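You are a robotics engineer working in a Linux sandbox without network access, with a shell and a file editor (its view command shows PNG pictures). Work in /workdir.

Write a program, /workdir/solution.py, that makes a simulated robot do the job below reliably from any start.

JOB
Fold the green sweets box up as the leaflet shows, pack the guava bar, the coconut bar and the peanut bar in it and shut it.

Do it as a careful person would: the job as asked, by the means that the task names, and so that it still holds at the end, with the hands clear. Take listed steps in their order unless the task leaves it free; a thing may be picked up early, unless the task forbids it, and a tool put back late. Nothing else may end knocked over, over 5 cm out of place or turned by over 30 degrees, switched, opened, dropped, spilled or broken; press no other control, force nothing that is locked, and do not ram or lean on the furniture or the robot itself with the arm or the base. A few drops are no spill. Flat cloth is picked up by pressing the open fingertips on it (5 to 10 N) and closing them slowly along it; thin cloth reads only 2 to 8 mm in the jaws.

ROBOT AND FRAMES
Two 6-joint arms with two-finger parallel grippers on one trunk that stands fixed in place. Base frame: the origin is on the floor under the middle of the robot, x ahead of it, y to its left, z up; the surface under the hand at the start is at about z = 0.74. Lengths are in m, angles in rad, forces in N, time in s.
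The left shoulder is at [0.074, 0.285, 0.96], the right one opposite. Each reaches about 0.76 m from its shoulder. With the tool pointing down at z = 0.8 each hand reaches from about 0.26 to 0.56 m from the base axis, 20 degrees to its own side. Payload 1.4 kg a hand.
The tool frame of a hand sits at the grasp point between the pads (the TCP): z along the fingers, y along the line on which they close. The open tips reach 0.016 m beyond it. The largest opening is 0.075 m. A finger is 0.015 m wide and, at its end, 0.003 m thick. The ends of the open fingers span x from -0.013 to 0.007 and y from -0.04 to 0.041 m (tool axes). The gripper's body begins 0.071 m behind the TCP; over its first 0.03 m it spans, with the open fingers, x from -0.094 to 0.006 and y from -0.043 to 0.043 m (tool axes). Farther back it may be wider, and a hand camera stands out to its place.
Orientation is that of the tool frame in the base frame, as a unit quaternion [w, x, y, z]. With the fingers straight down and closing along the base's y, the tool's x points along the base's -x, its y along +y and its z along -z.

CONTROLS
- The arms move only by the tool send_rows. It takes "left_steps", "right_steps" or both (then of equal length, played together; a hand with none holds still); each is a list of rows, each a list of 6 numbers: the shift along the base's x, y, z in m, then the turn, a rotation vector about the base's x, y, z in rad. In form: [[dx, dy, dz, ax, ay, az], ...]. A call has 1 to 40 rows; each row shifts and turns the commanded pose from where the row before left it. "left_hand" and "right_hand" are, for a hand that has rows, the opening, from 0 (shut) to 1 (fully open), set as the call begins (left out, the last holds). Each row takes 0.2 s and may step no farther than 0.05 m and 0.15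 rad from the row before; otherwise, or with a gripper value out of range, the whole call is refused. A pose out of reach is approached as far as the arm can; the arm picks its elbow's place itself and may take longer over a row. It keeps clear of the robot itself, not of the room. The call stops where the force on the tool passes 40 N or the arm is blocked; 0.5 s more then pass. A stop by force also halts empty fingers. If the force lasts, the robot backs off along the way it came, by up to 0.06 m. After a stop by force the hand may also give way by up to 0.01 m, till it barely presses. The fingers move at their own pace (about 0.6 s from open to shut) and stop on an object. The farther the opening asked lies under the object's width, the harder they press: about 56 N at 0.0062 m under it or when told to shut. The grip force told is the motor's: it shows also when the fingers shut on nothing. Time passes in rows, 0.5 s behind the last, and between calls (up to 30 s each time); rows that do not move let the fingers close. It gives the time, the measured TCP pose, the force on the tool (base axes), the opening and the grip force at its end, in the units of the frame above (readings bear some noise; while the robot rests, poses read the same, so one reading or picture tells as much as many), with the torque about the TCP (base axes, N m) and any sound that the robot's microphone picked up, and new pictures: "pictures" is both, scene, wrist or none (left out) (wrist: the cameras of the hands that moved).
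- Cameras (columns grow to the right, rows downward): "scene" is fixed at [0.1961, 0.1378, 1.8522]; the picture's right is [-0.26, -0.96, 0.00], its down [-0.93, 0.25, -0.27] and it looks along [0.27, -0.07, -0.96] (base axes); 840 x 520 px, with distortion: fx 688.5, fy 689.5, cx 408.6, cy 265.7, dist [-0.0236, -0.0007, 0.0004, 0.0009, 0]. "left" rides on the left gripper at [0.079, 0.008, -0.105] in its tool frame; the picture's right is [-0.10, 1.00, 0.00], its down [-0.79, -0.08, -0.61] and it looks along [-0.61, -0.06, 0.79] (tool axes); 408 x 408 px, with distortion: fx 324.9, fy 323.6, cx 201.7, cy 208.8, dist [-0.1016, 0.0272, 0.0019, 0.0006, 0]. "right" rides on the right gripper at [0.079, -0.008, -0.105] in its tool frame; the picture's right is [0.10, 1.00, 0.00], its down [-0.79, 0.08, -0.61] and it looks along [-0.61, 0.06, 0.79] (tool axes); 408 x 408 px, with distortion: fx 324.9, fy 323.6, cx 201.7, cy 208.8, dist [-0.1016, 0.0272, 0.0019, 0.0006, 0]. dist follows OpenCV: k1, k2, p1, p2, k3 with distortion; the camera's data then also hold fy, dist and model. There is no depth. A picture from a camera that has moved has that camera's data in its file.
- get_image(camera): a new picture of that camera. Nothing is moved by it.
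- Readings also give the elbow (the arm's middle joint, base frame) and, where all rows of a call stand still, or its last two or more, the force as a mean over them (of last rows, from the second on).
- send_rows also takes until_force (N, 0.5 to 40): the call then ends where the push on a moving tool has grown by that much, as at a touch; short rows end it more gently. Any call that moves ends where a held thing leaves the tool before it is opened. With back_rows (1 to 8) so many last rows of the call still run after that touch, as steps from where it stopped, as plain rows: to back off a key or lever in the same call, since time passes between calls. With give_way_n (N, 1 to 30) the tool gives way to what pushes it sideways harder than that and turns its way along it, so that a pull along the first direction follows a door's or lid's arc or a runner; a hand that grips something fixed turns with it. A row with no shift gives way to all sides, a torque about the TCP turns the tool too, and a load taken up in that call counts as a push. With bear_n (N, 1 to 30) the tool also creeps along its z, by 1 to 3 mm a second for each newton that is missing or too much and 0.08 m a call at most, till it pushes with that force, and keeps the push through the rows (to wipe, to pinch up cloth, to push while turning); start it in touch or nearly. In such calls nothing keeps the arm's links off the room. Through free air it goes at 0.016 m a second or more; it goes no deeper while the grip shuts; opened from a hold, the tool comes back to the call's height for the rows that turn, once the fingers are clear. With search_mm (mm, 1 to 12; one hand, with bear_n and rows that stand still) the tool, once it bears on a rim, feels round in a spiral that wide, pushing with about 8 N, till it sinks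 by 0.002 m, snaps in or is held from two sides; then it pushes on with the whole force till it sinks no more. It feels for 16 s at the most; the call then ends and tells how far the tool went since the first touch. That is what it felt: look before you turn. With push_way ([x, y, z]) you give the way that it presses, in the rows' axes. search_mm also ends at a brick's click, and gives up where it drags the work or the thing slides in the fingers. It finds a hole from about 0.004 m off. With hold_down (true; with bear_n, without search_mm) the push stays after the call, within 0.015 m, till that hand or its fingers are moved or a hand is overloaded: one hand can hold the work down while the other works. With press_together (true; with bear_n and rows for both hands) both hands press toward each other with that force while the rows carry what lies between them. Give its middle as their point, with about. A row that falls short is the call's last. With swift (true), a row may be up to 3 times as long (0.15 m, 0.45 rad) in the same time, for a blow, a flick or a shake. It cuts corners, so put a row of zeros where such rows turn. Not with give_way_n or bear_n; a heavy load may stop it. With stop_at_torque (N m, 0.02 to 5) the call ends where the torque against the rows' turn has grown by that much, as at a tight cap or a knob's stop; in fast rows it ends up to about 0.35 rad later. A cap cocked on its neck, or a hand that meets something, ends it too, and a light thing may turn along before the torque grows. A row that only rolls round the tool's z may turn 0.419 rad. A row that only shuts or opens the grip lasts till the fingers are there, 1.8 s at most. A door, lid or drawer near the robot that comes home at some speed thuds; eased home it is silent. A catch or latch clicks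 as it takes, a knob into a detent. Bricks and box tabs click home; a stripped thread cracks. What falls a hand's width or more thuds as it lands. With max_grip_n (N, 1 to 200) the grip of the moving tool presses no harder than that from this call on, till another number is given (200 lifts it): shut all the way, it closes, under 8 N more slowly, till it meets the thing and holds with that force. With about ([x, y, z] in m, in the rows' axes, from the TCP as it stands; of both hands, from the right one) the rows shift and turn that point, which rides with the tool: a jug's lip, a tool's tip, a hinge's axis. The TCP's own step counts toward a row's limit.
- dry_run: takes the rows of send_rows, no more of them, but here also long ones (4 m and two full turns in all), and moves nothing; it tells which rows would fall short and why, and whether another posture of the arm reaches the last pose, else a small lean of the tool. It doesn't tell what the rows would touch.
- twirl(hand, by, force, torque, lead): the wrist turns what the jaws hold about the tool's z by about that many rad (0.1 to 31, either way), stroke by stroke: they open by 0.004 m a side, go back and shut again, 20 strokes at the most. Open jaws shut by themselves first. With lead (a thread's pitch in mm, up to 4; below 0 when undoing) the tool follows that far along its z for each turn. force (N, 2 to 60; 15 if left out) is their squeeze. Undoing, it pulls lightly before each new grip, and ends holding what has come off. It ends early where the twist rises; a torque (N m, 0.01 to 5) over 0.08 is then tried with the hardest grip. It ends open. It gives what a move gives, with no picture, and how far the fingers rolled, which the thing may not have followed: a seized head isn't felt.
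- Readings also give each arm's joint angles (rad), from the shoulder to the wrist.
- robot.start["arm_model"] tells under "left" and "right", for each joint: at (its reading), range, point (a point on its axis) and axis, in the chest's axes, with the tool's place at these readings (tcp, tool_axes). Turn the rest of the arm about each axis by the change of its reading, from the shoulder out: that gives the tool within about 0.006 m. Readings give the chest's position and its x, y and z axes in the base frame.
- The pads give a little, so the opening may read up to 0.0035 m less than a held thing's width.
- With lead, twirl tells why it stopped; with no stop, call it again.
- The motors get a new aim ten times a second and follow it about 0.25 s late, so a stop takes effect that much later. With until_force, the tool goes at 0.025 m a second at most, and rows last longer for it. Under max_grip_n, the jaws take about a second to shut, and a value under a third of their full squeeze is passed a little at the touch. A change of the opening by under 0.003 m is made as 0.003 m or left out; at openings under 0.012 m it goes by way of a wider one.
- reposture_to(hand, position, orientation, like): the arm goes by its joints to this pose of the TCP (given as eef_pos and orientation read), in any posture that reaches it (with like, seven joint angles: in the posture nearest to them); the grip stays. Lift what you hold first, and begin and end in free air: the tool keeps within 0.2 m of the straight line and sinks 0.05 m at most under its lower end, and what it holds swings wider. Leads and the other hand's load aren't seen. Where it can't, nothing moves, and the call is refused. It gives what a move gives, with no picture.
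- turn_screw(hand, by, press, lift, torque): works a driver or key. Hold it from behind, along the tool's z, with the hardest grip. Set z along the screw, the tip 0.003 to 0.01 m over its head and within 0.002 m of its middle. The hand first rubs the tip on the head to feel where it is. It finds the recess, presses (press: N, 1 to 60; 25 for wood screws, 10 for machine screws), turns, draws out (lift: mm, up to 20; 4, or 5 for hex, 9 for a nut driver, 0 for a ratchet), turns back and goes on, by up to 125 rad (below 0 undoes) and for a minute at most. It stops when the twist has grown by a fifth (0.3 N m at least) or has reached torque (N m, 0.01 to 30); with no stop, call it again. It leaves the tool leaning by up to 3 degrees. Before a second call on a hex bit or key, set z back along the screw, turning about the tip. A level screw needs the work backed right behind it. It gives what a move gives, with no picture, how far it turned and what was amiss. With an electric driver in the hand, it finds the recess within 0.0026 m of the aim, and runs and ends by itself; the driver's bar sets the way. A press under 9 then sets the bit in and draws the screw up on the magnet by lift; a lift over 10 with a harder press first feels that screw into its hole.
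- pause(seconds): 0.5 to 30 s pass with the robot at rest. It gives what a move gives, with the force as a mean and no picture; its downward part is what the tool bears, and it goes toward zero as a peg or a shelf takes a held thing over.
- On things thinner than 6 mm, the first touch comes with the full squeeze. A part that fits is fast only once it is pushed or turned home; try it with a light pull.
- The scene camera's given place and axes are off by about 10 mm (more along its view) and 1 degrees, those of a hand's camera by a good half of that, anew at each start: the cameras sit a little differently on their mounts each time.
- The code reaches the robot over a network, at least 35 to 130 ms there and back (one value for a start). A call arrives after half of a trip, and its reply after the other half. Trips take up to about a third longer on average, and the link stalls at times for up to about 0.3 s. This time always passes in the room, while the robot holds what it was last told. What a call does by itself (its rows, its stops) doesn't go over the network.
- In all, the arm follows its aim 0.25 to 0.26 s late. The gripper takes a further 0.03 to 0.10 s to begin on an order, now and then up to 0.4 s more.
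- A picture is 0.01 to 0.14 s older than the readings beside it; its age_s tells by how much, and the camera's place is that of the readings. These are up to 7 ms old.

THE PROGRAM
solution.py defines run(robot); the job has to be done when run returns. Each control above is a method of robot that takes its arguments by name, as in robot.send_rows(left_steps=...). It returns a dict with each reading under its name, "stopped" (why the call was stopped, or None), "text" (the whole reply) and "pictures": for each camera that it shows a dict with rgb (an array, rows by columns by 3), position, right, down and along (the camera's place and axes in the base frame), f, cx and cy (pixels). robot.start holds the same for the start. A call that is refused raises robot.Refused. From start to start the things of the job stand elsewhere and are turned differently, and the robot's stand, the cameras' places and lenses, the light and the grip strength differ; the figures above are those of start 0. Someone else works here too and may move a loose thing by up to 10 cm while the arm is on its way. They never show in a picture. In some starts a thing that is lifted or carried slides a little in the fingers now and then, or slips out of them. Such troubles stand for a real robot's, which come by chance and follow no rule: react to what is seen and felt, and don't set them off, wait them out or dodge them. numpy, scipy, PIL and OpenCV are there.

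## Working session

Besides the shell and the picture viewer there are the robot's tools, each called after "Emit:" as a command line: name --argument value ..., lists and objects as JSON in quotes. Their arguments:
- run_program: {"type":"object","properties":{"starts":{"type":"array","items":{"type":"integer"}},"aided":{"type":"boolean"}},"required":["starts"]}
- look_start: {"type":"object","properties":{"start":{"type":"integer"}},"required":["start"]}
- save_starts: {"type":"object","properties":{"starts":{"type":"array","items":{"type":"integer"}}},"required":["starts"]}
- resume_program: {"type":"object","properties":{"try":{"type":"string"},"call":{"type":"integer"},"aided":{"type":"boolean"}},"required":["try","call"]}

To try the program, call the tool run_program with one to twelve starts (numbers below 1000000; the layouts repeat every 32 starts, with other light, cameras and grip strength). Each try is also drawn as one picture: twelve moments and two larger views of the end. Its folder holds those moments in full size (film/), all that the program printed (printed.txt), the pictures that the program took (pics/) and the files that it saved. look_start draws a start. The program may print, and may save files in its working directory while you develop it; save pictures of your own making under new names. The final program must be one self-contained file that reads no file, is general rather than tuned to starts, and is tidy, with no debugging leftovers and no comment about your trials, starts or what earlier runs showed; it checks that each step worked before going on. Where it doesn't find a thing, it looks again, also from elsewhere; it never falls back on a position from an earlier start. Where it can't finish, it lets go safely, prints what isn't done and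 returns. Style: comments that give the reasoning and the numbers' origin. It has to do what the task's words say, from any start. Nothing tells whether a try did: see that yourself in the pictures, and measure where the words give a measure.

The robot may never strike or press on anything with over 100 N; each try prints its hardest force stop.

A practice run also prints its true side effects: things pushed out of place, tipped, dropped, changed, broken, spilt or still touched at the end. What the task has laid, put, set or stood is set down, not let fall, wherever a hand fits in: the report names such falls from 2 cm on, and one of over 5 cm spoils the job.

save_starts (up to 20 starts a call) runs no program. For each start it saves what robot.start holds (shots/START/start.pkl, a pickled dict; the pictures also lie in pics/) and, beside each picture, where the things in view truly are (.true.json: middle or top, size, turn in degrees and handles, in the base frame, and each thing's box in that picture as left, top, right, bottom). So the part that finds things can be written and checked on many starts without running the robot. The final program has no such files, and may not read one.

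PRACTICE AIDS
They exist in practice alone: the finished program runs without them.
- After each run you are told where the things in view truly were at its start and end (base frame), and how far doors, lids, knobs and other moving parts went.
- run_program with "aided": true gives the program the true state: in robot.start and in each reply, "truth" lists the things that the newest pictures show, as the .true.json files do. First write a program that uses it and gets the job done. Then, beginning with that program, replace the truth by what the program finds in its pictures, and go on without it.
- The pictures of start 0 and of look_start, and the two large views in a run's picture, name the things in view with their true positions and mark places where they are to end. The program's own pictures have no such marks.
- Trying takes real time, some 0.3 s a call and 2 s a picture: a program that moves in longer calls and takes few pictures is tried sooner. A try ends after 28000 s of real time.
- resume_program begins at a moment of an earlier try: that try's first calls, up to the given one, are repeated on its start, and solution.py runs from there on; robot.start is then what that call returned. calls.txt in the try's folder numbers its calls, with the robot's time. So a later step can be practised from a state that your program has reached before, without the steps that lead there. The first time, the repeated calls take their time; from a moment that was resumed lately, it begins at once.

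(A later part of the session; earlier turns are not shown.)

Emit:
run_program --starts '[86,88,89,91,92,93,94,95]' --aided true

```text
start 86: the program ran to its end; ended at 1133 s after 486 calls; force stops 0; side effects: none; picture: runs/067_start86/film.png
truly, at the start (base frame, m): green sweets box middle [0.448, 0.076, 0.741], turned 170.0 degrees; guava bar middle [0.451, 0.253, 0.748], turned -19.0 degrees; green sweets box inside top [0.447, 0.072, 0.743], turned 170.0 degrees; coconut bar middle [0.563, -0.205, 0.748], turned 164.0 degrees; peanut bar middle [0.46, 0.421, 0.748], turned 161.0 degrees; green sweets box right lid wing middle [0.323, -0.079, 0.741], turned to 0.0 degrees (shut 90.0, open 0.0); green sweets box right back ear middle [0.329, 0.01, 0.741], turned to 0.0 degrees (shut 90.0, open 0.0); green sweets box right front ear middle [0.36, 0.18, 0.741], turned to -0.0 degrees (shut 90.0, open 0.0); green sweets box right wall top middle [0.301, 0.103, 0.741], turned to -0.0 degrees (shut 90.0, open 0.0); green sweets box right inner wall middle [0.267, 0.109, 0.741], turned to -0.0 degrees (shut 90.0, open 0.0); green sweets box right outer wall middle [0.335, 0.097, 0.741], turned to -0.0 degrees (shut 90.0, open 0.0); green sweets box lid middle [0.417, -0.095, 0.741], turned to -0.0 degrees (shut 90.0, open 0.0); green sweets box back wall middle [0.432, -0.011, 0.741], turned to -0.0 degrees (shut 90.0, open 0.0); green sweets box tuck flap middle [0.402, -0.177, 0.741], turned to -0.0 degrees (shut 90.0, open 0.0); green sweets box front wall middle [0.464, 0.162, 0.741], turned to 0.0 degrees (shut 90.0, open 0.0); green sweets box left lid wing middle [0.511, -0.113, 0.741], turned to 0.0 degrees (shut 90.0,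 open 0.0)
truly, at the end (base frame, m): green sweets box middle [0.396, -0.008, 0.741], turned -90.0 degrees; green sweets box left wall top middle [0.396, 0.072, 0.805], turned to 81.0 degrees (shut 90.0, open 0.0); green sweets box right wall top middle [0.397, -0.088, 0.805], turned to 80.9 degrees (shut 90.0, open 0.0); green sweets box left outer wall middle [0.396, 0.076, 0.773], turned to 89.6 degrees (shut 90.0, open 0.0); green sweets box left lid wing middle [0.397, 0.065, 0.779], turned to 89.1 degrees (shut 90.0, open 0.0); green sweets box left inner wall middle [0.396, 0.069, 0.775], turned to 98.3 degrees (shut 90.0, open 0.0); green sweets box right outer wall middle [0.397, -0.091, 0.773], turned to 89.6 degrees (shut 90.0, open 0.0); green sweets box right lid wing middle [0.398, -0.08, 0.779], turned to 89.2 degrees (shut 90.0, open 0.0); green sweets box right inner wall middle [0.397, -0.084, 0.775], turned to 98.4 degrees (shut 90.0, open 0.0); green sweets box lid middle [0.397, -0.008, 0.802], turned to 91.3 degrees (shut 90.0, open 0.0); green sweets box front wall middle [0.34, -0.008, 0.773], turned to 89.3 degrees (shut 90.0, open 0.0); green sweets box tuck flap middle [0.343, -0.008, 0.772], turned to 88.3 degrees (shut 90.0, open 0.0); green sweets box back wall middle [0.452, -0.007, 0.773], turned to 91.1 degrees (shut 90.0, open 0.0)
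truly, parts that move: green sweets box right lid wing turns from 90 (shut) to 0 (open) degrees: 0 at the start, -1.5 to 167 on the way, 89.2 at the end; green sweets box right back ear turns from 90 (shut) to 0 (open) degrees: 0 at the start, -18.5 to 160.1 on the way, 89.5 at the end; green sweets box right front ear turns from 90 (shut) to 0 (open) degrees: -0 at the start, -51.7 to 172 on the way, 89.5 at the end; green sweets box right wall top turns from 90 (shut) to 0 (open) degrees: -0 at the start, -0.1 to 99 on the way, 80.9 at the end; green sweets box right inner wall turns from 90 (shut) to 0 (open) degrees: -0 at the start, -0 to 110 on the way, 98.4 at the end; green sweets box right outer wall turns from 90 (shut) to 0 (open) degrees: -0 at the start, -0.1 to 90.4 on the way, 89.6 at the end; green sweets box lid turns from 90 (shut) to 0 (open) degrees: -0 at the start, -13 to 91.3 on the way, 91.3 at the end; green sweets box back wall turns from 90 (shut) to 0 (open) degrees: -0 at the start, -0.1 to 144.7 on the way, 91.1 at the end
troubles 0 | The box is folded, packed and shut.

start 88: the program ran to its end; ended at 1164 s after 494 calls; force stops 0; side effects: none; picture: runs/067_start88/film.png
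truly, at the start (base frame, m): green sweets box middle [0.451, -0.041, 0.741], turned -147.0 degrees; guava bar middle [0.328, 0.247, 0.748], turned 72.0 degrees; green sweets box inside top [0.453, -0.044, 0.743], turned -147.0 degrees; coconut bar middle [0.287, -0.346, 0.748], turned 122.0 degrees; peanut bar middle [0.524, 0.349, 0.748], turned 8.0 degrees; green sweets box right wall top middle [0.325, -0.123, 0.741], turned to 0.0 degrees (shut 90.0, open 0.0); green sweets box right outer wall middle [0.355, -0.104, 0.741], turned to -0.0 degrees (shut 90.0, open 0.0); green sweets box right inner wall middle [0.297, -0.142, 0.741], turned to 0.0 degrees (shut 90.0, open 0.0); green sweets box right front ear middle [0.315, -0.026, 0.741], turned to -0.0 degrees (shut 90.0, open 0.0); green sweets box right back ear middle [0.411, -0.171, 0.741], turned to 0.0 degrees (shut 90.0, open 0.0); green sweets box front wall middle [0.402, 0.033, 0.741], turned to 0.0 degrees (shut 90.0, open 0.0); green sweets box back wall middle [0.499, -0.114, 0.741], turned to -0.0 degrees (shut 90.0, open 0.0); green sweets box right lid wing middle [0.467, -0.239, 0.741], turned to 0.0 degrees (shut 90.0, open 0.0); green sweets box left front ear middle [0.491, 0.09, 0.741], turned to -0.0 degrees (shut 90.0, open 0.0); green sweets box lid middle [0.547, -0.186, 0.741], turned to -0.0 degrees (shut 90.0, open 0.0); green sweets box left outer wall middle [0.547, 0.023, 0.741], turned to -0.0 degrees (shut 90.0, open 0.0)
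truly, at the end (base frame, m): green sweets box middle [0.406, 0.0, 0.741], turned -87.0 degrees; green sweets box right wall top middle [0.409, -0.08, 0.805], turned to 82.4 degrees (shut 90.0, open 0.0); green sweets box left wall top middle [0.402, 0.08, 0.805], turned to 80.8 degrees (shut 90.0, open 0.0); green sweets box right outer wall middle [0.41, -0.083, 0.773], turned to 89.6 degrees (shut 90.0, open 0.0); green sweets box right lid wing middle [0.41, -0.072, 0.779], turned to 89.1 degrees (shut 90.0, open 0.0); green sweets box right inner wall middle [0.409, -0.076, 0.774], turned to 96.9 degrees (shut 90.0, open 0.0); green sweets box left outer wall middle [0.402, 0.083, 0.773], turned to 89.6 degrees (shut 90.0, open 0.0); green sweets box left lid wing middle [0.403, 0.072, 0.779], turned to 89.1 degrees (shut 90.0, open 0.0); green sweets box left inner wall middle [0.402, 0.076, 0.775], turned to 98.5 degrees (shut 90.0, open 0.0); green sweets box lid middle [0.406, 0.0, 0.802], turned to 91.4 degrees (shut 90.0, open 0.0); green sweets box front wall middle [0.349, -0.003, 0.773], turned to 89.3 degrees (shut 90.0, open 0.0); green sweets box tuck flap middle [0.352, -0.003, 0.772], turned to 88.2 degrees (shut 90.0, open 0.0); green sweets box back wall middle [0.462, 0.003, 0.773], turned to 91.0 degrees (shut 90.0, open 0.0); leaflet middle [0.695, 0.35, 0.873], turned -89.0 degrees
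truly, parts that move: green sweets box right wall top turns from 90 (shut) to 0 (open) degrees: 0 at the start, 0 to 99.2 on the way, 82.4 at the end; green sweets box right outer wall turns from 90 (shut) to 0 (open) degrees: -0 at the start, -0.1 to 90.5 on the way, 89.6 at the end; green sweets box right inner wall turns from 90 (shut) to 0 (open) degrees: 0 at the start, 0 to 103 on the way, 96.9 at the end; green sweets box right front ear turns from 90 (shut) to 0 (open) degrees: -0 at the start, -59.1 to 172 on the way, 89.5 at the end; green sweets box right back ear turns from 90 (shut) to 0 (open) degrees: 0 at the start, -17.2 to 161.7 on the way, 89.5 at the end; green sweets box front wall turns from 90 (shut) to 0 (open) degrees: 0 at the start, 0 to 156.9 on the way, 89.3 at the end; green sweets box back wall turns from 90 (shut) to 0 (open) degrees: -0 at the start, -0.2 to 144.1 on the way, 91 at the end; green sweets box right lid wing turns from 90 (shut) to 0 (open) degrees: 0 at the start, -1.4 to 166.8 on the way, 89.1 at the end
troubles 1 | The box is folded, packed and shut.

start 89: the program ran to its end; ended at 1577 s after 646 calls; force stops 0; side effects: none; picture: runs/067_start89/film.png
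truly, at the start (base frame, m): green sweets box middle [0.466, -0.078, 0.741], turned 154.0 degrees; guava bar middle [0.493, 0.378, 0.748], turned -41.0 degrees; green sweets box inside top [0.464, -0.082, 0.743], turned 154.0 degrees; coconut bar middle [0.6, -0.365, 0.748], turned -114.0 degrees; peanut bar middle [0.471, 0.245, 0.748], turned 170.0 degrees; green sweets box right front ear middle [0.411, 0.046, 0.741], turned to -0.0 degrees (shut 90.0, open 0.0); green sweets box right inner wall middle [0.301, 0.003, 0.741], turned to -0.0 degrees (shut 90.0, open 0.0); green sweets box right wall top middle [0.332, -0.012, 0.741], turned to -0.0 degrees (shut 90.0, open 0.0); green sweets box right outer wall middle [0.363, -0.027, 0.741], turned to -0.0 degrees (shut 90.0, open 0.0); green sweets box tuck flap middle [0.352, -0.309, 0.741], turned to -0.0 degrees (shut 90.0, open 0.0); green sweets box front wall middle [0.505, 0.0, 0.741], turned to 0.0 degrees (shut 90.0, open 0.0); green sweets box left lid wing middle [0.474, -0.277, 0.741], turned to 0.0 degrees (shut 90.0, open 0.0); green sweets box right back ear middle [0.334, -0.109, 0.741], turned to 0.0 degrees (shut 90.0, open 0.0); green sweets box lid middle [0.389, -0.235, 0.741], turned to -0.0 degrees (shut 90.0, open 0.0); green sweets box right lid wing middle [0.303, -0.193, 0.741], turned to 0.0 degrees (shut 90.0, open 0.0); green sweets box left front ear middle [0.599, -0.047, 0.741], turned to -0.0 degrees (shut 90.0, open 0.0)
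truly, at the end (base frame, m): green sweets box middle [0.466, -0.078, 0.741], turned 154.0 degrees; guava bar middle [0.493, 0.378, 0.748], turned -41.0 degrees; green sweets box inside top [0.464, -0.082, 0.743], turned 154.0 degrees; coconut bar middle [0.6, -0.365, 0.748], turned -114.0 degrees; peanut bar middle [0.471, 0.245, 0.748], turned 170.0 degrees; green sweets box tuck flap middle [0.352, -0.309, 0.741], turned to -0.0 degrees (shut 90.0, open 0.0); green sweets box lid middle [0.389, -0.235, 0.741], turned to -0.0 degrees (shut 90.0, open 0.0); green sweets box right lid wing middle [0.303, -0.193, 0.741], turned to 0.0 degrees (shut 90.0, open 0.0); green sweets box left lid wing middle [0.474, -0.277, 0.741], turned to 0.0 degrees (shut 90.0, open 0.0); green sweets box back wall middle [0.427, -0.157, 0.741], turned to -0.0 degrees (shut 90.0, open 0.0); green sweets box right back ear middle [0.334, -0.109, 0.741], turned to 0.0 degrees (shut 90.0, open 0.0); green sweets box left back ear middle [0.522, -0.203, 0.741], turned to 0.0 degrees (shut 90.0, open 0.0)
truly, parts that move: green sweets box right front ear turns from 90 (shut) to 0 (open) degrees: -0 at the start, -0 to -0 on the way, -0 at the end; green sweets box right inner wall turns from 90 (shut) to 0 (open) degrees: -0 at the start, -0 to -0 on the way, -0 at the end; green sweets box right wall top turns from 90 (shut) to 0 (open) degrees: -0 at the start, -0 to -0 on the way, -0 at the end; green sweets box right outer wall turns from 90 (shut) to 0 (open) degrees: -0 at the start, -0 to -0 on the way, -0 at the end; green sweets box tuck flap turns from 90 (shut) to 0 (open) degrees: -0 at the start, -0 to -0 on the way, -0 at the end; green sweets box front wall turns from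 90 (shut) to 0 (open) degrees: 0 at the start, 0 to 0 on the way, 0 at the end; green sweets box left lid wing turns from 90 (shut) to 0 (open) degrees: 0 at the start, 0 to 0 on the way, 0 at the end; green sweets box right back ear turns from 90 (shut) to 0 (open) degrees: 0 at the start, 0 to 0 on the way, 0 at the end
troubles 54 | Stopped: it did not work to lay the blank crosswise. Not done: lay the blank ready; raise the front and back walls; fold the side walls; pack the bars; shut the box.

start 91: the program ran to its end; ended at 1161 s after 499 calls; force stops 0; side effects: none; picture: runs/067_start91/film.png
truly, at the start (base frame, m): green sweets box middle [0.48, -0.034, 0.741], turned 164.0 degrees; guava bar middle [0.42, 0.273, 0.748], turned 74.0 degrees; green sweets box inside top [0.479, -0.038, 0.743], turned 164.0 degrees; coconut bar middle [0.414, -0.363, 0.748], turned -17.0 degrees; peanut bar middle [0.594, 0.249, 0.748], turned 51.0 degrees; green sweets box right lid wing middle [0.34, -0.177, 0.741], turned to 0.0 degrees (shut 90.0, open 0.0); green sweets box lid middle [0.432, -0.202, 0.741], turned to -0.0 degrees (shut 90.0, open 0.0); green sweets box right back ear middle [0.355, -0.089, 0.741], turned to 0.0 degrees (shut 90.0, open 0.0); green sweets box tuck flap middle [0.41, -0.282, 0.741], turned to -0.0 degrees (shut 90.0, open 0.0); green sweets box back wall middle [0.456, -0.119, 0.741], turned to -0.0 degrees (shut 90.0, open 0.0); green sweets box right outer wall middle [0.369, -0.003, 0.741], turned to -0.0 degrees (shut 90.0, open 0.0); green sweets box left lid wing middle [0.524, -0.229, 0.741], turned to 0.0 degrees (shut 90.0, open 0.0); green sweets box right inner wall middle [0.303,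 0.016, 0.741], turned to -0.0 degrees (shut 90.0, open 0.0); green sweets box right wall top middle [0.335, 0.006, 0.741], turned to -0.0 degrees (shut 90.0, open 0.0); green sweets box left back ear middle [0.557, -0.146, 0.741], turned to 0.0 degrees (shut 90.0, open 0.0); green sweets box right front ear middle [0.402, 0.078, 0.741], turned to -0.0 degrees (shut 90.0, open 0.0)
truly, at the end (base frame, m): green sweets box right wall top middle [0.396, -0.095, 0.805], turned to 81.3 degrees (shut 90.0, open 0.0); green sweets box left wall top middle [0.403, 0.065, 0.805], turned to 81.5 degrees (shut 90.0, open 0.0); green sweets box right outer wall middle [0.396, -0.098, 0.773], turned to 89.6 degrees (shut 90.0, open 0.0); green sweets box right lid wing middle [0.397, -0.087, 0.779], turned to 89.1 degrees (shut 90.0, open 0.0); green sweets box right inner wall middle [0.396, -0.091, 0.775], turned to 98.0 degrees (shut 90.0, open 0.0); green sweets box left outer wall middle [0.403, 0.069, 0.773], turned to 89.6 degrees (shut 90.0, open 0.0); green sweets box left lid wing middle [0.404, 0.058, 0.779], turned to 89.1 degrees (shut 90.0, open 0.0); green sweets box left inner wall middle [0.403, 0.062, 0.775], turned to 97.8 degrees (shut 90.0, open 0.0); green sweets box lid middle [0.4, -0.015, 0.802], turned to 91.4 degrees (shut 90.0, open 0.0); green sweets box front wall middle [0.343, -0.012, 0.773], turned to 89.3 degrees (shut 90.0, open 0.0); green sweets box tuck flap middle [0.346, -0.012, 0.772], turned to 88.2 degrees (shut 90.0, open 0.0); green sweets box back wall middle [0.455, -0.017, 0.773], turned to 91.1 degrees (shut 90.0, open 0.0)
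truly, parts that move: green sweets box right lid wing turns from 90 (shut) to 0 (open) degrees: 0 at the start, -1.5 to 167.4 on the way, 89.1 at the end; green sweets box lid turns from 90 (shut) to 0 (open) degrees: -0 at the start, -14.9 to 91.4 on the way, 91.4 at the end; green sweets box right back ear turns from 90 (shut) to 0 (open) degrees: 0 at the start, -18.7 to 158.3 on the way, 89.5 at the end; green sweets box tuck flap turns from 90 (shut) to 0 (open) degrees: -0 at the start, -0 to 118.5 on the way, 88.2 at the end; green sweets box back wall turns from 90 (shut) to 0 (open) degrees: -0 at the start, -0.2 to 144.8 on the way, 91.1 at the end; green sweets box right outer wall turns from 90 (shut) to 0 (open) degrees: -0 at the start, -1.3 to 90.4 on the way, 89.6 at the end; green sweets box left lid wing turns from 90 (shut) to 0 (open) degrees: 0 at the start, 0 to 165.7 on the way, 89.1 at the end; green sweets box right inner wall turns from 90 (shut) to 0 (open) degrees: -0 at the start, -0 to 101.6 on the way, 98 at the end
troubles 0 | The box is folded, packed and shut.

start 92: the program ran to its end; ended at 1557 s after 712 calls; force stops 0; side effects: none; picture: runs/067_start92/film.png
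truly, at the start (base frame, m): green sweets box middle [0.482, -0.079, 0.741], turned -162.0 degrees; guava bar middle [0.374, 0.338, 0.748], turned 146.0 degrees; green sweets box inside top [0.484, -0.083, 0.743], turned -162.0 degrees; coconut bar middle [0.477, -0.406, 0.748], turned 12.0 degrees; peanut bar middle [0.398, 0.141, 0.748], turned 73.0 degrees; green sweets box right front ear middle [0.356, -0.029, 0.741], turned to -0.0 degrees (shut 90.0, open 0.0); green sweets box right inner wall middle [0.307, -0.136, 0.741], turned to -0.0 degrees (shut 90.0, open 0.0); green sweets box right wall top middle [0.34, -0.125, 0.741], turned to -0.0 degrees (shut 90.0, open 0.0); green sweets box front wall middle [0.455, 0.004, 0.741], turned to 0.0 degrees (shut 90.0, open 0.0); green sweets box right outer wall middle [0.373, -0.115, 0.741], turned to -0.0 degrees (shut 90.0, open 0.0); green sweets box right back ear middle [0.409, -0.194, 0.741], turned to 0.0 degrees (shut 90.0, open 0.0); green sweets box left front ear middle [0.556, 0.036, 0.741], turned to -0.0 degrees (shut 90.0, open 0.0); green sweets box right lid wing middle [0.446, -0.275, 0.741], turned to 0.0 degrees (shut 90.0, open 0.0); green sweets box back wall middle [0.51, -0.163, 0.741], turned to -0.0 degrees (shut 90.0, open 0.0); green sweets box lid middle [0.536, -0.245, 0.741], turned to -0.0 degrees (shut 90.0, open 0.0); green sweets box left outer wall middle [0.592, -0.044, 0.741], turned to -0.0 degrees (shut 90.0, open 0.0)
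truly, at the end (base frame, m): green sweets box middle [0.55, -0.028, 0.741], turned -88.0 degrees; guava bar middle [0.554, -0.002, 0.751], turned -178.0 degrees; green sweets box inside top [0.554, -0.028, 0.743], turned -88.0 degrees; coconut bar middle [0.55, -0.059, 0.751], turned 2.0 degrees; peanut bar middle [0.559, -0.033, 0.768], turned 4.0 degrees; green sweets box right lid wing middle [0.557, -0.101, 0.833], turned to 88.3 degrees (shut 90.0, open 0.0); green sweets box right wall top middle [0.553, -0.109, 0.805], turned to 81.1 degrees (shut 90.0, open 0.0)
truly, parts that move: green sweets box right front ear turns from 90 (shut) to 0 (open) degrees: -0 at the start, -36.4 to 172 on the way, 89.5 at the end; green sweets box right inner wall turns from 90 (shut) to 0 (open) degrees: -0 at the start, -0 to 110.8 on the way, 98.2 at the end; green sweets box right wall top turns from 90 (shut) to 0 (open) degrees: -0 at the start, -0.1 to 99.2 on the way, 81.1 at the end; green sweets box front wall turns from 90 (shut) to 0 (open) degrees: 0 at the start, 0 to 150.4 on the way, 90.5 at the end; green sweets box right outer wall turns from 90 (shut) to 0 (open) degrees: -0 at the start, -0.1 to 90.5 on the way, 89.6 at the end; green sweets box right back ear turns from 90 (shut) to 0 (open) degrees: 0 at the start, -21.6 to 161.1 on the way, 89.5 at the end; green sweets box left front ear turns from 90 (shut) to 0 (open) degrees: -0 at the start, -36.4 to 172 on the way, 89.5 at the end; green sweets box right lid wing turns from 90 (shut) to 0 (open) degrees: 0 at the start, -1.4 to 166.5 on the way, 88.3 at the end
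troubles 7 | Stopped: it did not work to shut the lid. Not done: shut the box.

start 93: the program ran to its end; ended at 1439 s after 629 calls; force stops 0; side effects: none; picture: runs/067_start93/film.png
truly, at the start (base frame, m): green sweets box middle [0.297, -0.135, 0.741], turned -105.0 degrees; guava bar middle [0.426, 0.093, 0.748], turned -13.0 degrees; green sweets box inside top [0.301, -0.136, 0.743], turned -105.0 degrees; coconut bar middle [0.266, -0.376, 0.748], turned 171.0 degrees; peanut bar middle [0.352, 0.306, 0.748], turned -66.0 degrees; green sweets box right back ear middle [0.353, -0.259, 0.741], turned to 0.0 degrees (shut 90.0, open 0.0); green sweets box right outer wall middle [0.267, -0.246, 0.741], turned to -0.0 degrees (shut 90.0, open 0.0); green sweets box right wall top middle [0.258, -0.28, 0.741], turned to 0.0 degrees (shut 90.0, open 0.0); green sweets box right inner wall middle [0.249, -0.313, 0.741], turned to 0.0 degrees (shut 90.0, open 0.0); green sweets box back wall middle [0.382, -0.158, 0.741], turned to -0.0 degrees (shut 90.0, open 0.0); green sweets box right front ear middle [0.186, -0.214, 0.741], turned to -0.0 degrees (shut 90.0, open 0.0); green sweets box right lid wing middle [0.441, -0.273, 0.741], turned to 0.0 degrees (shut 90.0, open 0.0); green sweets box front wall middle [0.212, -0.112, 0.741], turned to 0.0 degrees (shut 90.0, open 0.0); green sweets box lid middle [0.466, -0.181, 0.741], turned to -0.0 degrees (shut 90.0, open 0.0); green sweets box left front ear middle [0.241, -0.011, 0.741], turned to -0.0 degrees (shut 90.0, open 0.0); green sweets box left inner wall middle [0.345, 0.043, 0.741], turned to 0.0 degrees (shut 90.0, open 0.0)
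truly, at the end (base frame, m): green sweets box middle [0.719, -0.057, 0.741], turned -91.0 degrees; guava bar middle [0.712, -0.024, 0.751], turned 1.0 degrees; green sweets box inside top [0.723, -0.057, 0.743], turned -91.0 degrees; coconut bar middle [0.713, -0.077, 0.751], turned -180.0 degrees; peanut bar middle [0.708, -0.049, 0.768], turned -2.0 degrees; leaflet middle [0.678, 0.319, 0.873], turned -81.0 degrees
truly, parts that move: green sweets box right back ear turns from 90 (shut) to 0 (open) degrees: 0 at the start, -17.1 to 160.1 on the way, 89.5 at the end; green sweets box right outer wall turns from 90 (shut) to 0 (open) degrees: -0 at the start, -0.1 to 90.4 on the way, 89.6 at the end; green sweets box right wall top turns from 90 (shut) to 0 (open) degrees: 0 at the start, -0.1 to 99.1 on the way, 82.1 at the end; green sweets box right inner wall turns from 90 (shut) to 0 (open) degrees: 0 at the start, 0 to 103.2 on the way, 97.2 at the end; green sweets box back wall turns from 90 (shut) to 0 (open) degrees: -0 at the start, -0.2 to 144.1 on the way, 89.6 at the end; green sweets box right front ear turns from 90 (shut) to 0 (open) degrees: -0 at the start, -55.7 to 172 on the way, 89.6 at the end; green sweets box right lid wing turns from 90 (shut) to 0 (open) degrees: 0 at the start, -1.4 to 167.1 on the way, 88.6 at the end; green sweets box front wall turns from 90 (shut) to 0 (open) degrees: 0 at the start, 0 to 155.8 on the way, 90.3 at the end
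troubles 1 | Stopped: it did not work to shut the lid. Not done: shut the box.

start 94: the program ran to its end; ended at 1252 s after 536 calls; force stops 1, the hardest at 40 N; side effects: none; picture: runs/067_start94/film.png
truly, at the start (base frame, m): green sweets box middle [0.432, 0.004, 0.741], turned -106.0 degrees; guava bar middle [0.456, 0.324, 0.748], turned 105.0 degrees; green sweets box inside top [0.436, 0.003, 0.743], turned -106.0 degrees; coconut bar middle [0.39, -0.431, 0.748], turned -174.0 degrees; peanut bar middle [0.607, 0.174, 0.748], turned -13.0 degrees; green sweets box right inner wall middle [0.382, -0.173, 0.741], turned to 0.0 degrees (shut 90.0, open 0.0); green sweets box right wall top middle [0.391, -0.14, 0.741], turned to 0.0 degrees (shut 90.0, open 0.0); green sweets box right outer wall middle [0.401, -0.107, 0.741], turned to -0.0 degrees (shut 90.0, open 0.0); green sweets box left front ear middle [0.378, 0.129, 0.741], turned to -0.0 degrees (shut 90.0, open 0.0); green sweets box right front ear middle [0.32, -0.073, 0.741], turned to -0.0 degrees (shut 90.0, open 0.0); green sweets box left wall top middle [0.474, 0.148, 0.741], turned to 0.0 degrees (shut 90.0, open 0.0); green sweets box right back ear middle [0.487, -0.121, 0.741], turned to 0.0 degrees (shut 90.0, open 0.0); green sweets box left inner wall middle [0.483, 0.181, 0.741], turned to 0.0 degrees (shut 90.0, open 0.0); green sweets box left outer wall middle [0.464, 0.114, 0.741], turned to -0.0 degrees (shut 90.0, open 0.0); green sweets box front wall middle [0.348, 0.028, 0.741], turned to 0.0 degrees (shut 90.0, open 0.0); green sweets box back wall middle [0.517, -0.02, 0.741], turned to -0.0 degrees (shut 90.0, open 0.0)
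truly, at the end (base frame, m): green sweets box right wall top middle [0.41, -0.105, 0.805], turned to 80.7 degrees (shut 90.0, open 0.0); green sweets box left wall top middle [0.419, 0.055, 0.805], turned to 80.9 degrees (shut 90.0, open 0.0); green sweets box right outer wall middle [0.41, -0.108, 0.773], turned to 89.6 degrees (shut 90.0, open 0.0); green sweets box right lid wing middle [0.412, -0.097, 0.779], turned to 89.9 degrees (shut 90.0, open 0.0); green sweets box right inner wall middle [0.41, -0.101, 0.775], turned to 98.5 degrees (shut 90.0, open 0.0); green sweets box left outer wall middle [0.419, 0.059, 0.773], turned to 89.6 degrees (shut 90.0, open 0.0); green sweets box left lid wing middle [0.419, 0.048, 0.779], turned to 89.1 degrees (shut 90.0, open 0.0); green sweets box left inner wall middle [0.418, 0.052, 0.775], turned to 98.4 degrees (shut 90.0, open 0.0); green sweets box lid middle [0.415, -0.025, 0.802], turned to 91.5 degrees (shut 90.0, open 0.0); green sweets box front wall middle [0.357, -0.022, 0.773], turned to 89.4 degrees (shut 90.0, open 0.0); green sweets box tuck flap middle [0.361, -0.022, 0.772], turned to 88.1 degrees (shut 90.0, open 0.0); green sweets box back wall middle [0.47, -0.028, 0.773], turned to 90.9 degrees (shut 90.0, open 0.0)
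truly, parts that move: green sweets box right inner wall turns from 90 (shut) to 0 (open) degrees: 0 at the start, 0 to 109.6 on the way, 98.5 at the end; green sweets box right wall top turns from 90 (shut) to 0 (open) degrees: 0 at the start, 0 to 99.1 on the way, 80.7 at the end; green sweets box right outer wall turns from 90 (shut) to 0 (open) degrees: -0 at the start, -0.1 to 90.4 on the way, 89.6 at the end; green sweets box left front ear turns from 90 (shut) to 0 (open) degrees: -0 at the start, -44.3 to 172 on the way, 89.5 at the end; green sweets box right front ear turns from 90 (shut) to 0 (open) degrees: -0 at the start, -44.3 to 172 on the way, 89.5 at the end; green sweets box left wall top turns from 90 (shut) to 0 (open) degrees: 0 at the start, 0 to 99.3 on the way, 80.9 at the end; green sweets box right back ear turns from 90 (shut) to 0 (open) degrees: 0 at the start, -18.5 to 159.8 on the way, 89.5 at the end; green sweets box left inner wall turns from 90 (shut) to 0 (open) degrees: 0 at the start, 0 to 109 on the way, 98.4 at the end
troubles 3 | The box is folded, packed and shut.

start 95: the program ran to its end; ended at 1183 s after 532 calls; force stops 0; side effects: none; picture: runs/067_start95/film.png
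truly, at the start (base frame, m): green sweets box middle [0.396, -0.047, 0.741], turned -100.0 degrees; guava bar middle [0.304, 0.312, 0.748], turned -119.0 degrees; green sweets box inside top [0.4, -0.048, 0.743], turned -100.0 degrees; peanut bar middle [0.454, 0.213, 0.748], turned -44.0 degrees; green sweets box left front ear middle [0.329, 0.072, 0.741], turned to -0.0 degrees (shut 90.0, open 0.0); green sweets box right front ear middle [0.292, -0.135, 0.741], turned to -0.0 degrees (shut 90.0, open 0.0); green sweets box front wall middle [0.31, -0.031, 0.741], turned to 0.0 degrees (shut 90.0, open 0.0); green sweets box right outer wall middle [0.376, -0.16, 0.741], turned to -0.0 degrees (shut 90.0, open 0.0); green sweets box right wall top middle [0.37, -0.194, 0.741], turned to 0.0 degrees (shut 90.0, open 0.0); green sweets box left wall top middle [0.423, 0.101, 0.741], turned to 0.0 degrees (shut 90.0, open 0.0); green sweets box left outer wall middle [0.416, 0.066, 0.741], turned to -0.0 degrees (shut 90.0, open 0.0); green sweets box left inner wall middle [0.429, 0.134, 0.741], turned to 0.0 degrees (shut 90.0, open 0.0); green sweets box right inner wall middle [0.364, -0.228, 0.741], turned to 0.0 degrees (shut 90.0, open 0.0); green sweets box right back ear middle [0.463, -0.165, 0.741], turned to 0.0 degrees (shut 90.0, open 0.0); green sweets box back wall middle [0.483, -0.062, 0.741], turned to -0.0 degrees (shut 90.0, open 0.0); green sweets box left back ear middle [0.5, 0.041, 0.741], turned to 0.0 degrees (shut 90.0, open 0.0)
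truly, at the end (base frame, m): green sweets box middle [0.393, -0.014, 0.741], turned -88.0 degrees; green sweets box left wall top middle [0.391, 0.066, 0.805], turned to 81.1 degrees (shut 90.0, open 0.0); green sweets box right wall top middle [0.396, -0.095, 0.805], turned to 80.7 degrees (shut 90.0, open 0.0); green sweets box left outer wall middle [0.391, 0.069, 0.773], turned to 89.6 degrees (shut 90.0, open 0.0); green sweets box left lid wing middle [0.392, 0.058, 0.779], turned to 89.1 degrees (shut 90.0, open 0.0); green sweets box left inner wall middle [0.391, 0.062, 0.775], turned to 98.2 degrees (shut 90.0, open 0.0); green sweets box right outer wall middle [0.396, -0.098, 0.773], turned to 89.6 degrees (shut 90.0, open 0.0); green sweets box right lid wing middle [0.397, -0.087, 0.779], turned to 89.1 degrees (shut 90.0, open 0.0); green sweets box right inner wall middle [0.396, -0.091, 0.775], turned to 98.6 degrees (shut 90.0, open 0.0); green sweets box lid middle [0.394, -0.014, 0.802], turned to 91.2 degrees (shut 90.0, open 0.0); green sweets box front wall middle [0.336, -0.016, 0.773], turned to 89.2 degrees (shut 90.0, open 0.0); green sweets box tuck flap middle [0.339, -0.016, 0.772], turned to 88.3 degrees (shut 90.0, open 0.0); green sweets box back wall middle [0.449, -0.013, 0.773], turned to 91.2 degrees (shut 90.0, open 0.0); leaflet middle [0.683, 0.298, 0.873], turned -85.0 degrees
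truly, parts that move: green sweets box left front ear turns from 90 (shut) to 0 (open) degrees: -0 at the start, -58.8 to 171.4 on the way, 89.5 at the end; green sweets box right front ear turns from 90 (shut) to 0 (open) degrees: -0 at the start, -58.8 to 172 on the way, 89.5 at the end; green sweets box front wall turns from 90 (shut) to 0 (open) degrees: 0 at the start, 0 to 156.8 on the way, 89.2 at the end; green sweets box right outer wall turns from 90 (shut) to 0 (open) degrees: -0 at the start, -0.1 to 90.5 on the way, 89.6 at the end; green sweets box right wall top turns from 90 (shut) to 0 (open) degrees: 0 at the start, -0.1 to 99.1 on the way, 80.7 at the end; green sweets box left wall top turns from 90 (shut) to 0 (open) degrees: 0 at the start, 0 to 98.9 on the way, 81.1 at the end; green sweets box left outer wall turns from 90 (shut) to 0 (open) degrees: -0 at the start, -0.1 to 90.4 on the way, 89.6 at the end; green sweets box left inner wall turns from 90 (shut) to 0 (open) degrees: 0 at the start, 0 to 109.3 on the way, 98.2 at the end
troubles 0 | The box is folded, packed and shut.
```

```bash
cd /workdir && ls runs | tail -20 && wc -l src/* && cat runs/067_start93/full.txt | cut -c1-220
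```

```text
065_start64
065_start66
065_start68
065_start69
065_start70
065_start71
066_start72
066_start73
066_start74
066_start76
066_start80
066_start82
067_start86
067_start88
067_start89
067_start91
067_start92
067_start93
067_start94
067_start95
   80 src/10_math.py
  141 src/20_arm.py
  177 src/25_box.py
  189 src/30_see.py
   78 src/32_calibrate.py
   75 src/34_bars.py
  123 src/40_move.py
   83 src/45_table.py
  314 src/50_job.py
  137 src/60_handle.py
  106 src/62_arrange.py
  313 src/70_fold.py
   35 src/75_pack.py
   73 src/90_run.py
 1924 total
cal 14 t42 305,-135,-105 d8,-0,-0 12
14 bars g(432,96,-12) c(272,-380,-12) p(356,316,-66)
30 parked c 362,-439,0
47 parked p 361,321,-0
Trouble on the way to move the guava bar aside: the guava bar is not where it was.
81 parked g 364,426,0
lay blank cros 85 t202 350,-12,-155 d8,1,-0
lay blank cros 89 t216 374,18,-173 d8,1,0
lay blank cros 93 t228 376,19,-175 d8,1,-0
cal 122 t344 376,19,-175 d8,1,-0 27
lift front's e 132 t381 375,19,-175 d8,1,0 F12
lift tuck's ed 144 t412 375,19,-175 d9,0,0 T17
raise walls 177 t480 376,1,-173 d9,-1,-0 F93 B81 RFE-28 RBE-4 LFE-28 LBE-4
set box straig 200 t547 410,-18,-90 d9,-1,-0 F88
fold ears in 224 t606 411,-16,-90 d10,2,-0 F82 B64 RFE98 RBE91
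fold ears in 248 t674 411,-18,-90 d10,0,-0 F77 LFE98 LBE91
raise side 273 t728 407,-13,-89 d9,2,1 F90 RO34
298 heard click, click
fold side wall 306 t786 408,-12,-90 d11,2,1 B90 RFE90 RO90 RT81 RI98 LBE73
raise side 328 t826 408,-19,-92 d11,0,0 LBE89 LO38 LT18!5 LI-11!2
352 heard click, click
fold side wall 360 t882 412,-18,-92 d12,1,0 LFE90 LO90 LT80 LI99
(427/74) pack guava bar 383 t922 409,-15,-93 d10,2,0
(428/59) pack coconut b 409 t978 409,-16,-93 d10,1,0
pack peanut ba 431 t1024 409,-16,-93 d10,1,0
fold wing in 464 t1085 412,-16,-93 d11,1,0 RW89
fold wing in 490 t1137 414,-19,-94 d12,-1,-0 LW90
shut lid 504 t1168 413,-17,-93 d11,0,-0 T44
(511/82) shut lid 539 t1225 416,-22,-91 d12,1,-0 L50 T52
(419/52) shut lid 553 t1258 454,-33,-93 d11,0,0 L39 T31
(413/56) shut lid 565 t1289 494,-40,-93 d12,-0,0
(467/89) shut lid 579 t1320 541,-45,-93 d14,1,-1 T126!31
(88/308) shut lid 592 t1351 622,-56,-92 d15,-2,0 T21
shut lid 607 t1392 673,-56,-91 d12,0,-0
shut lid 621 t1423 731,-58,-92 d12,-1,-1
Stopped: it did not work to shut the lid. Not done: shut the box.
calls 629 t 1438.6
```

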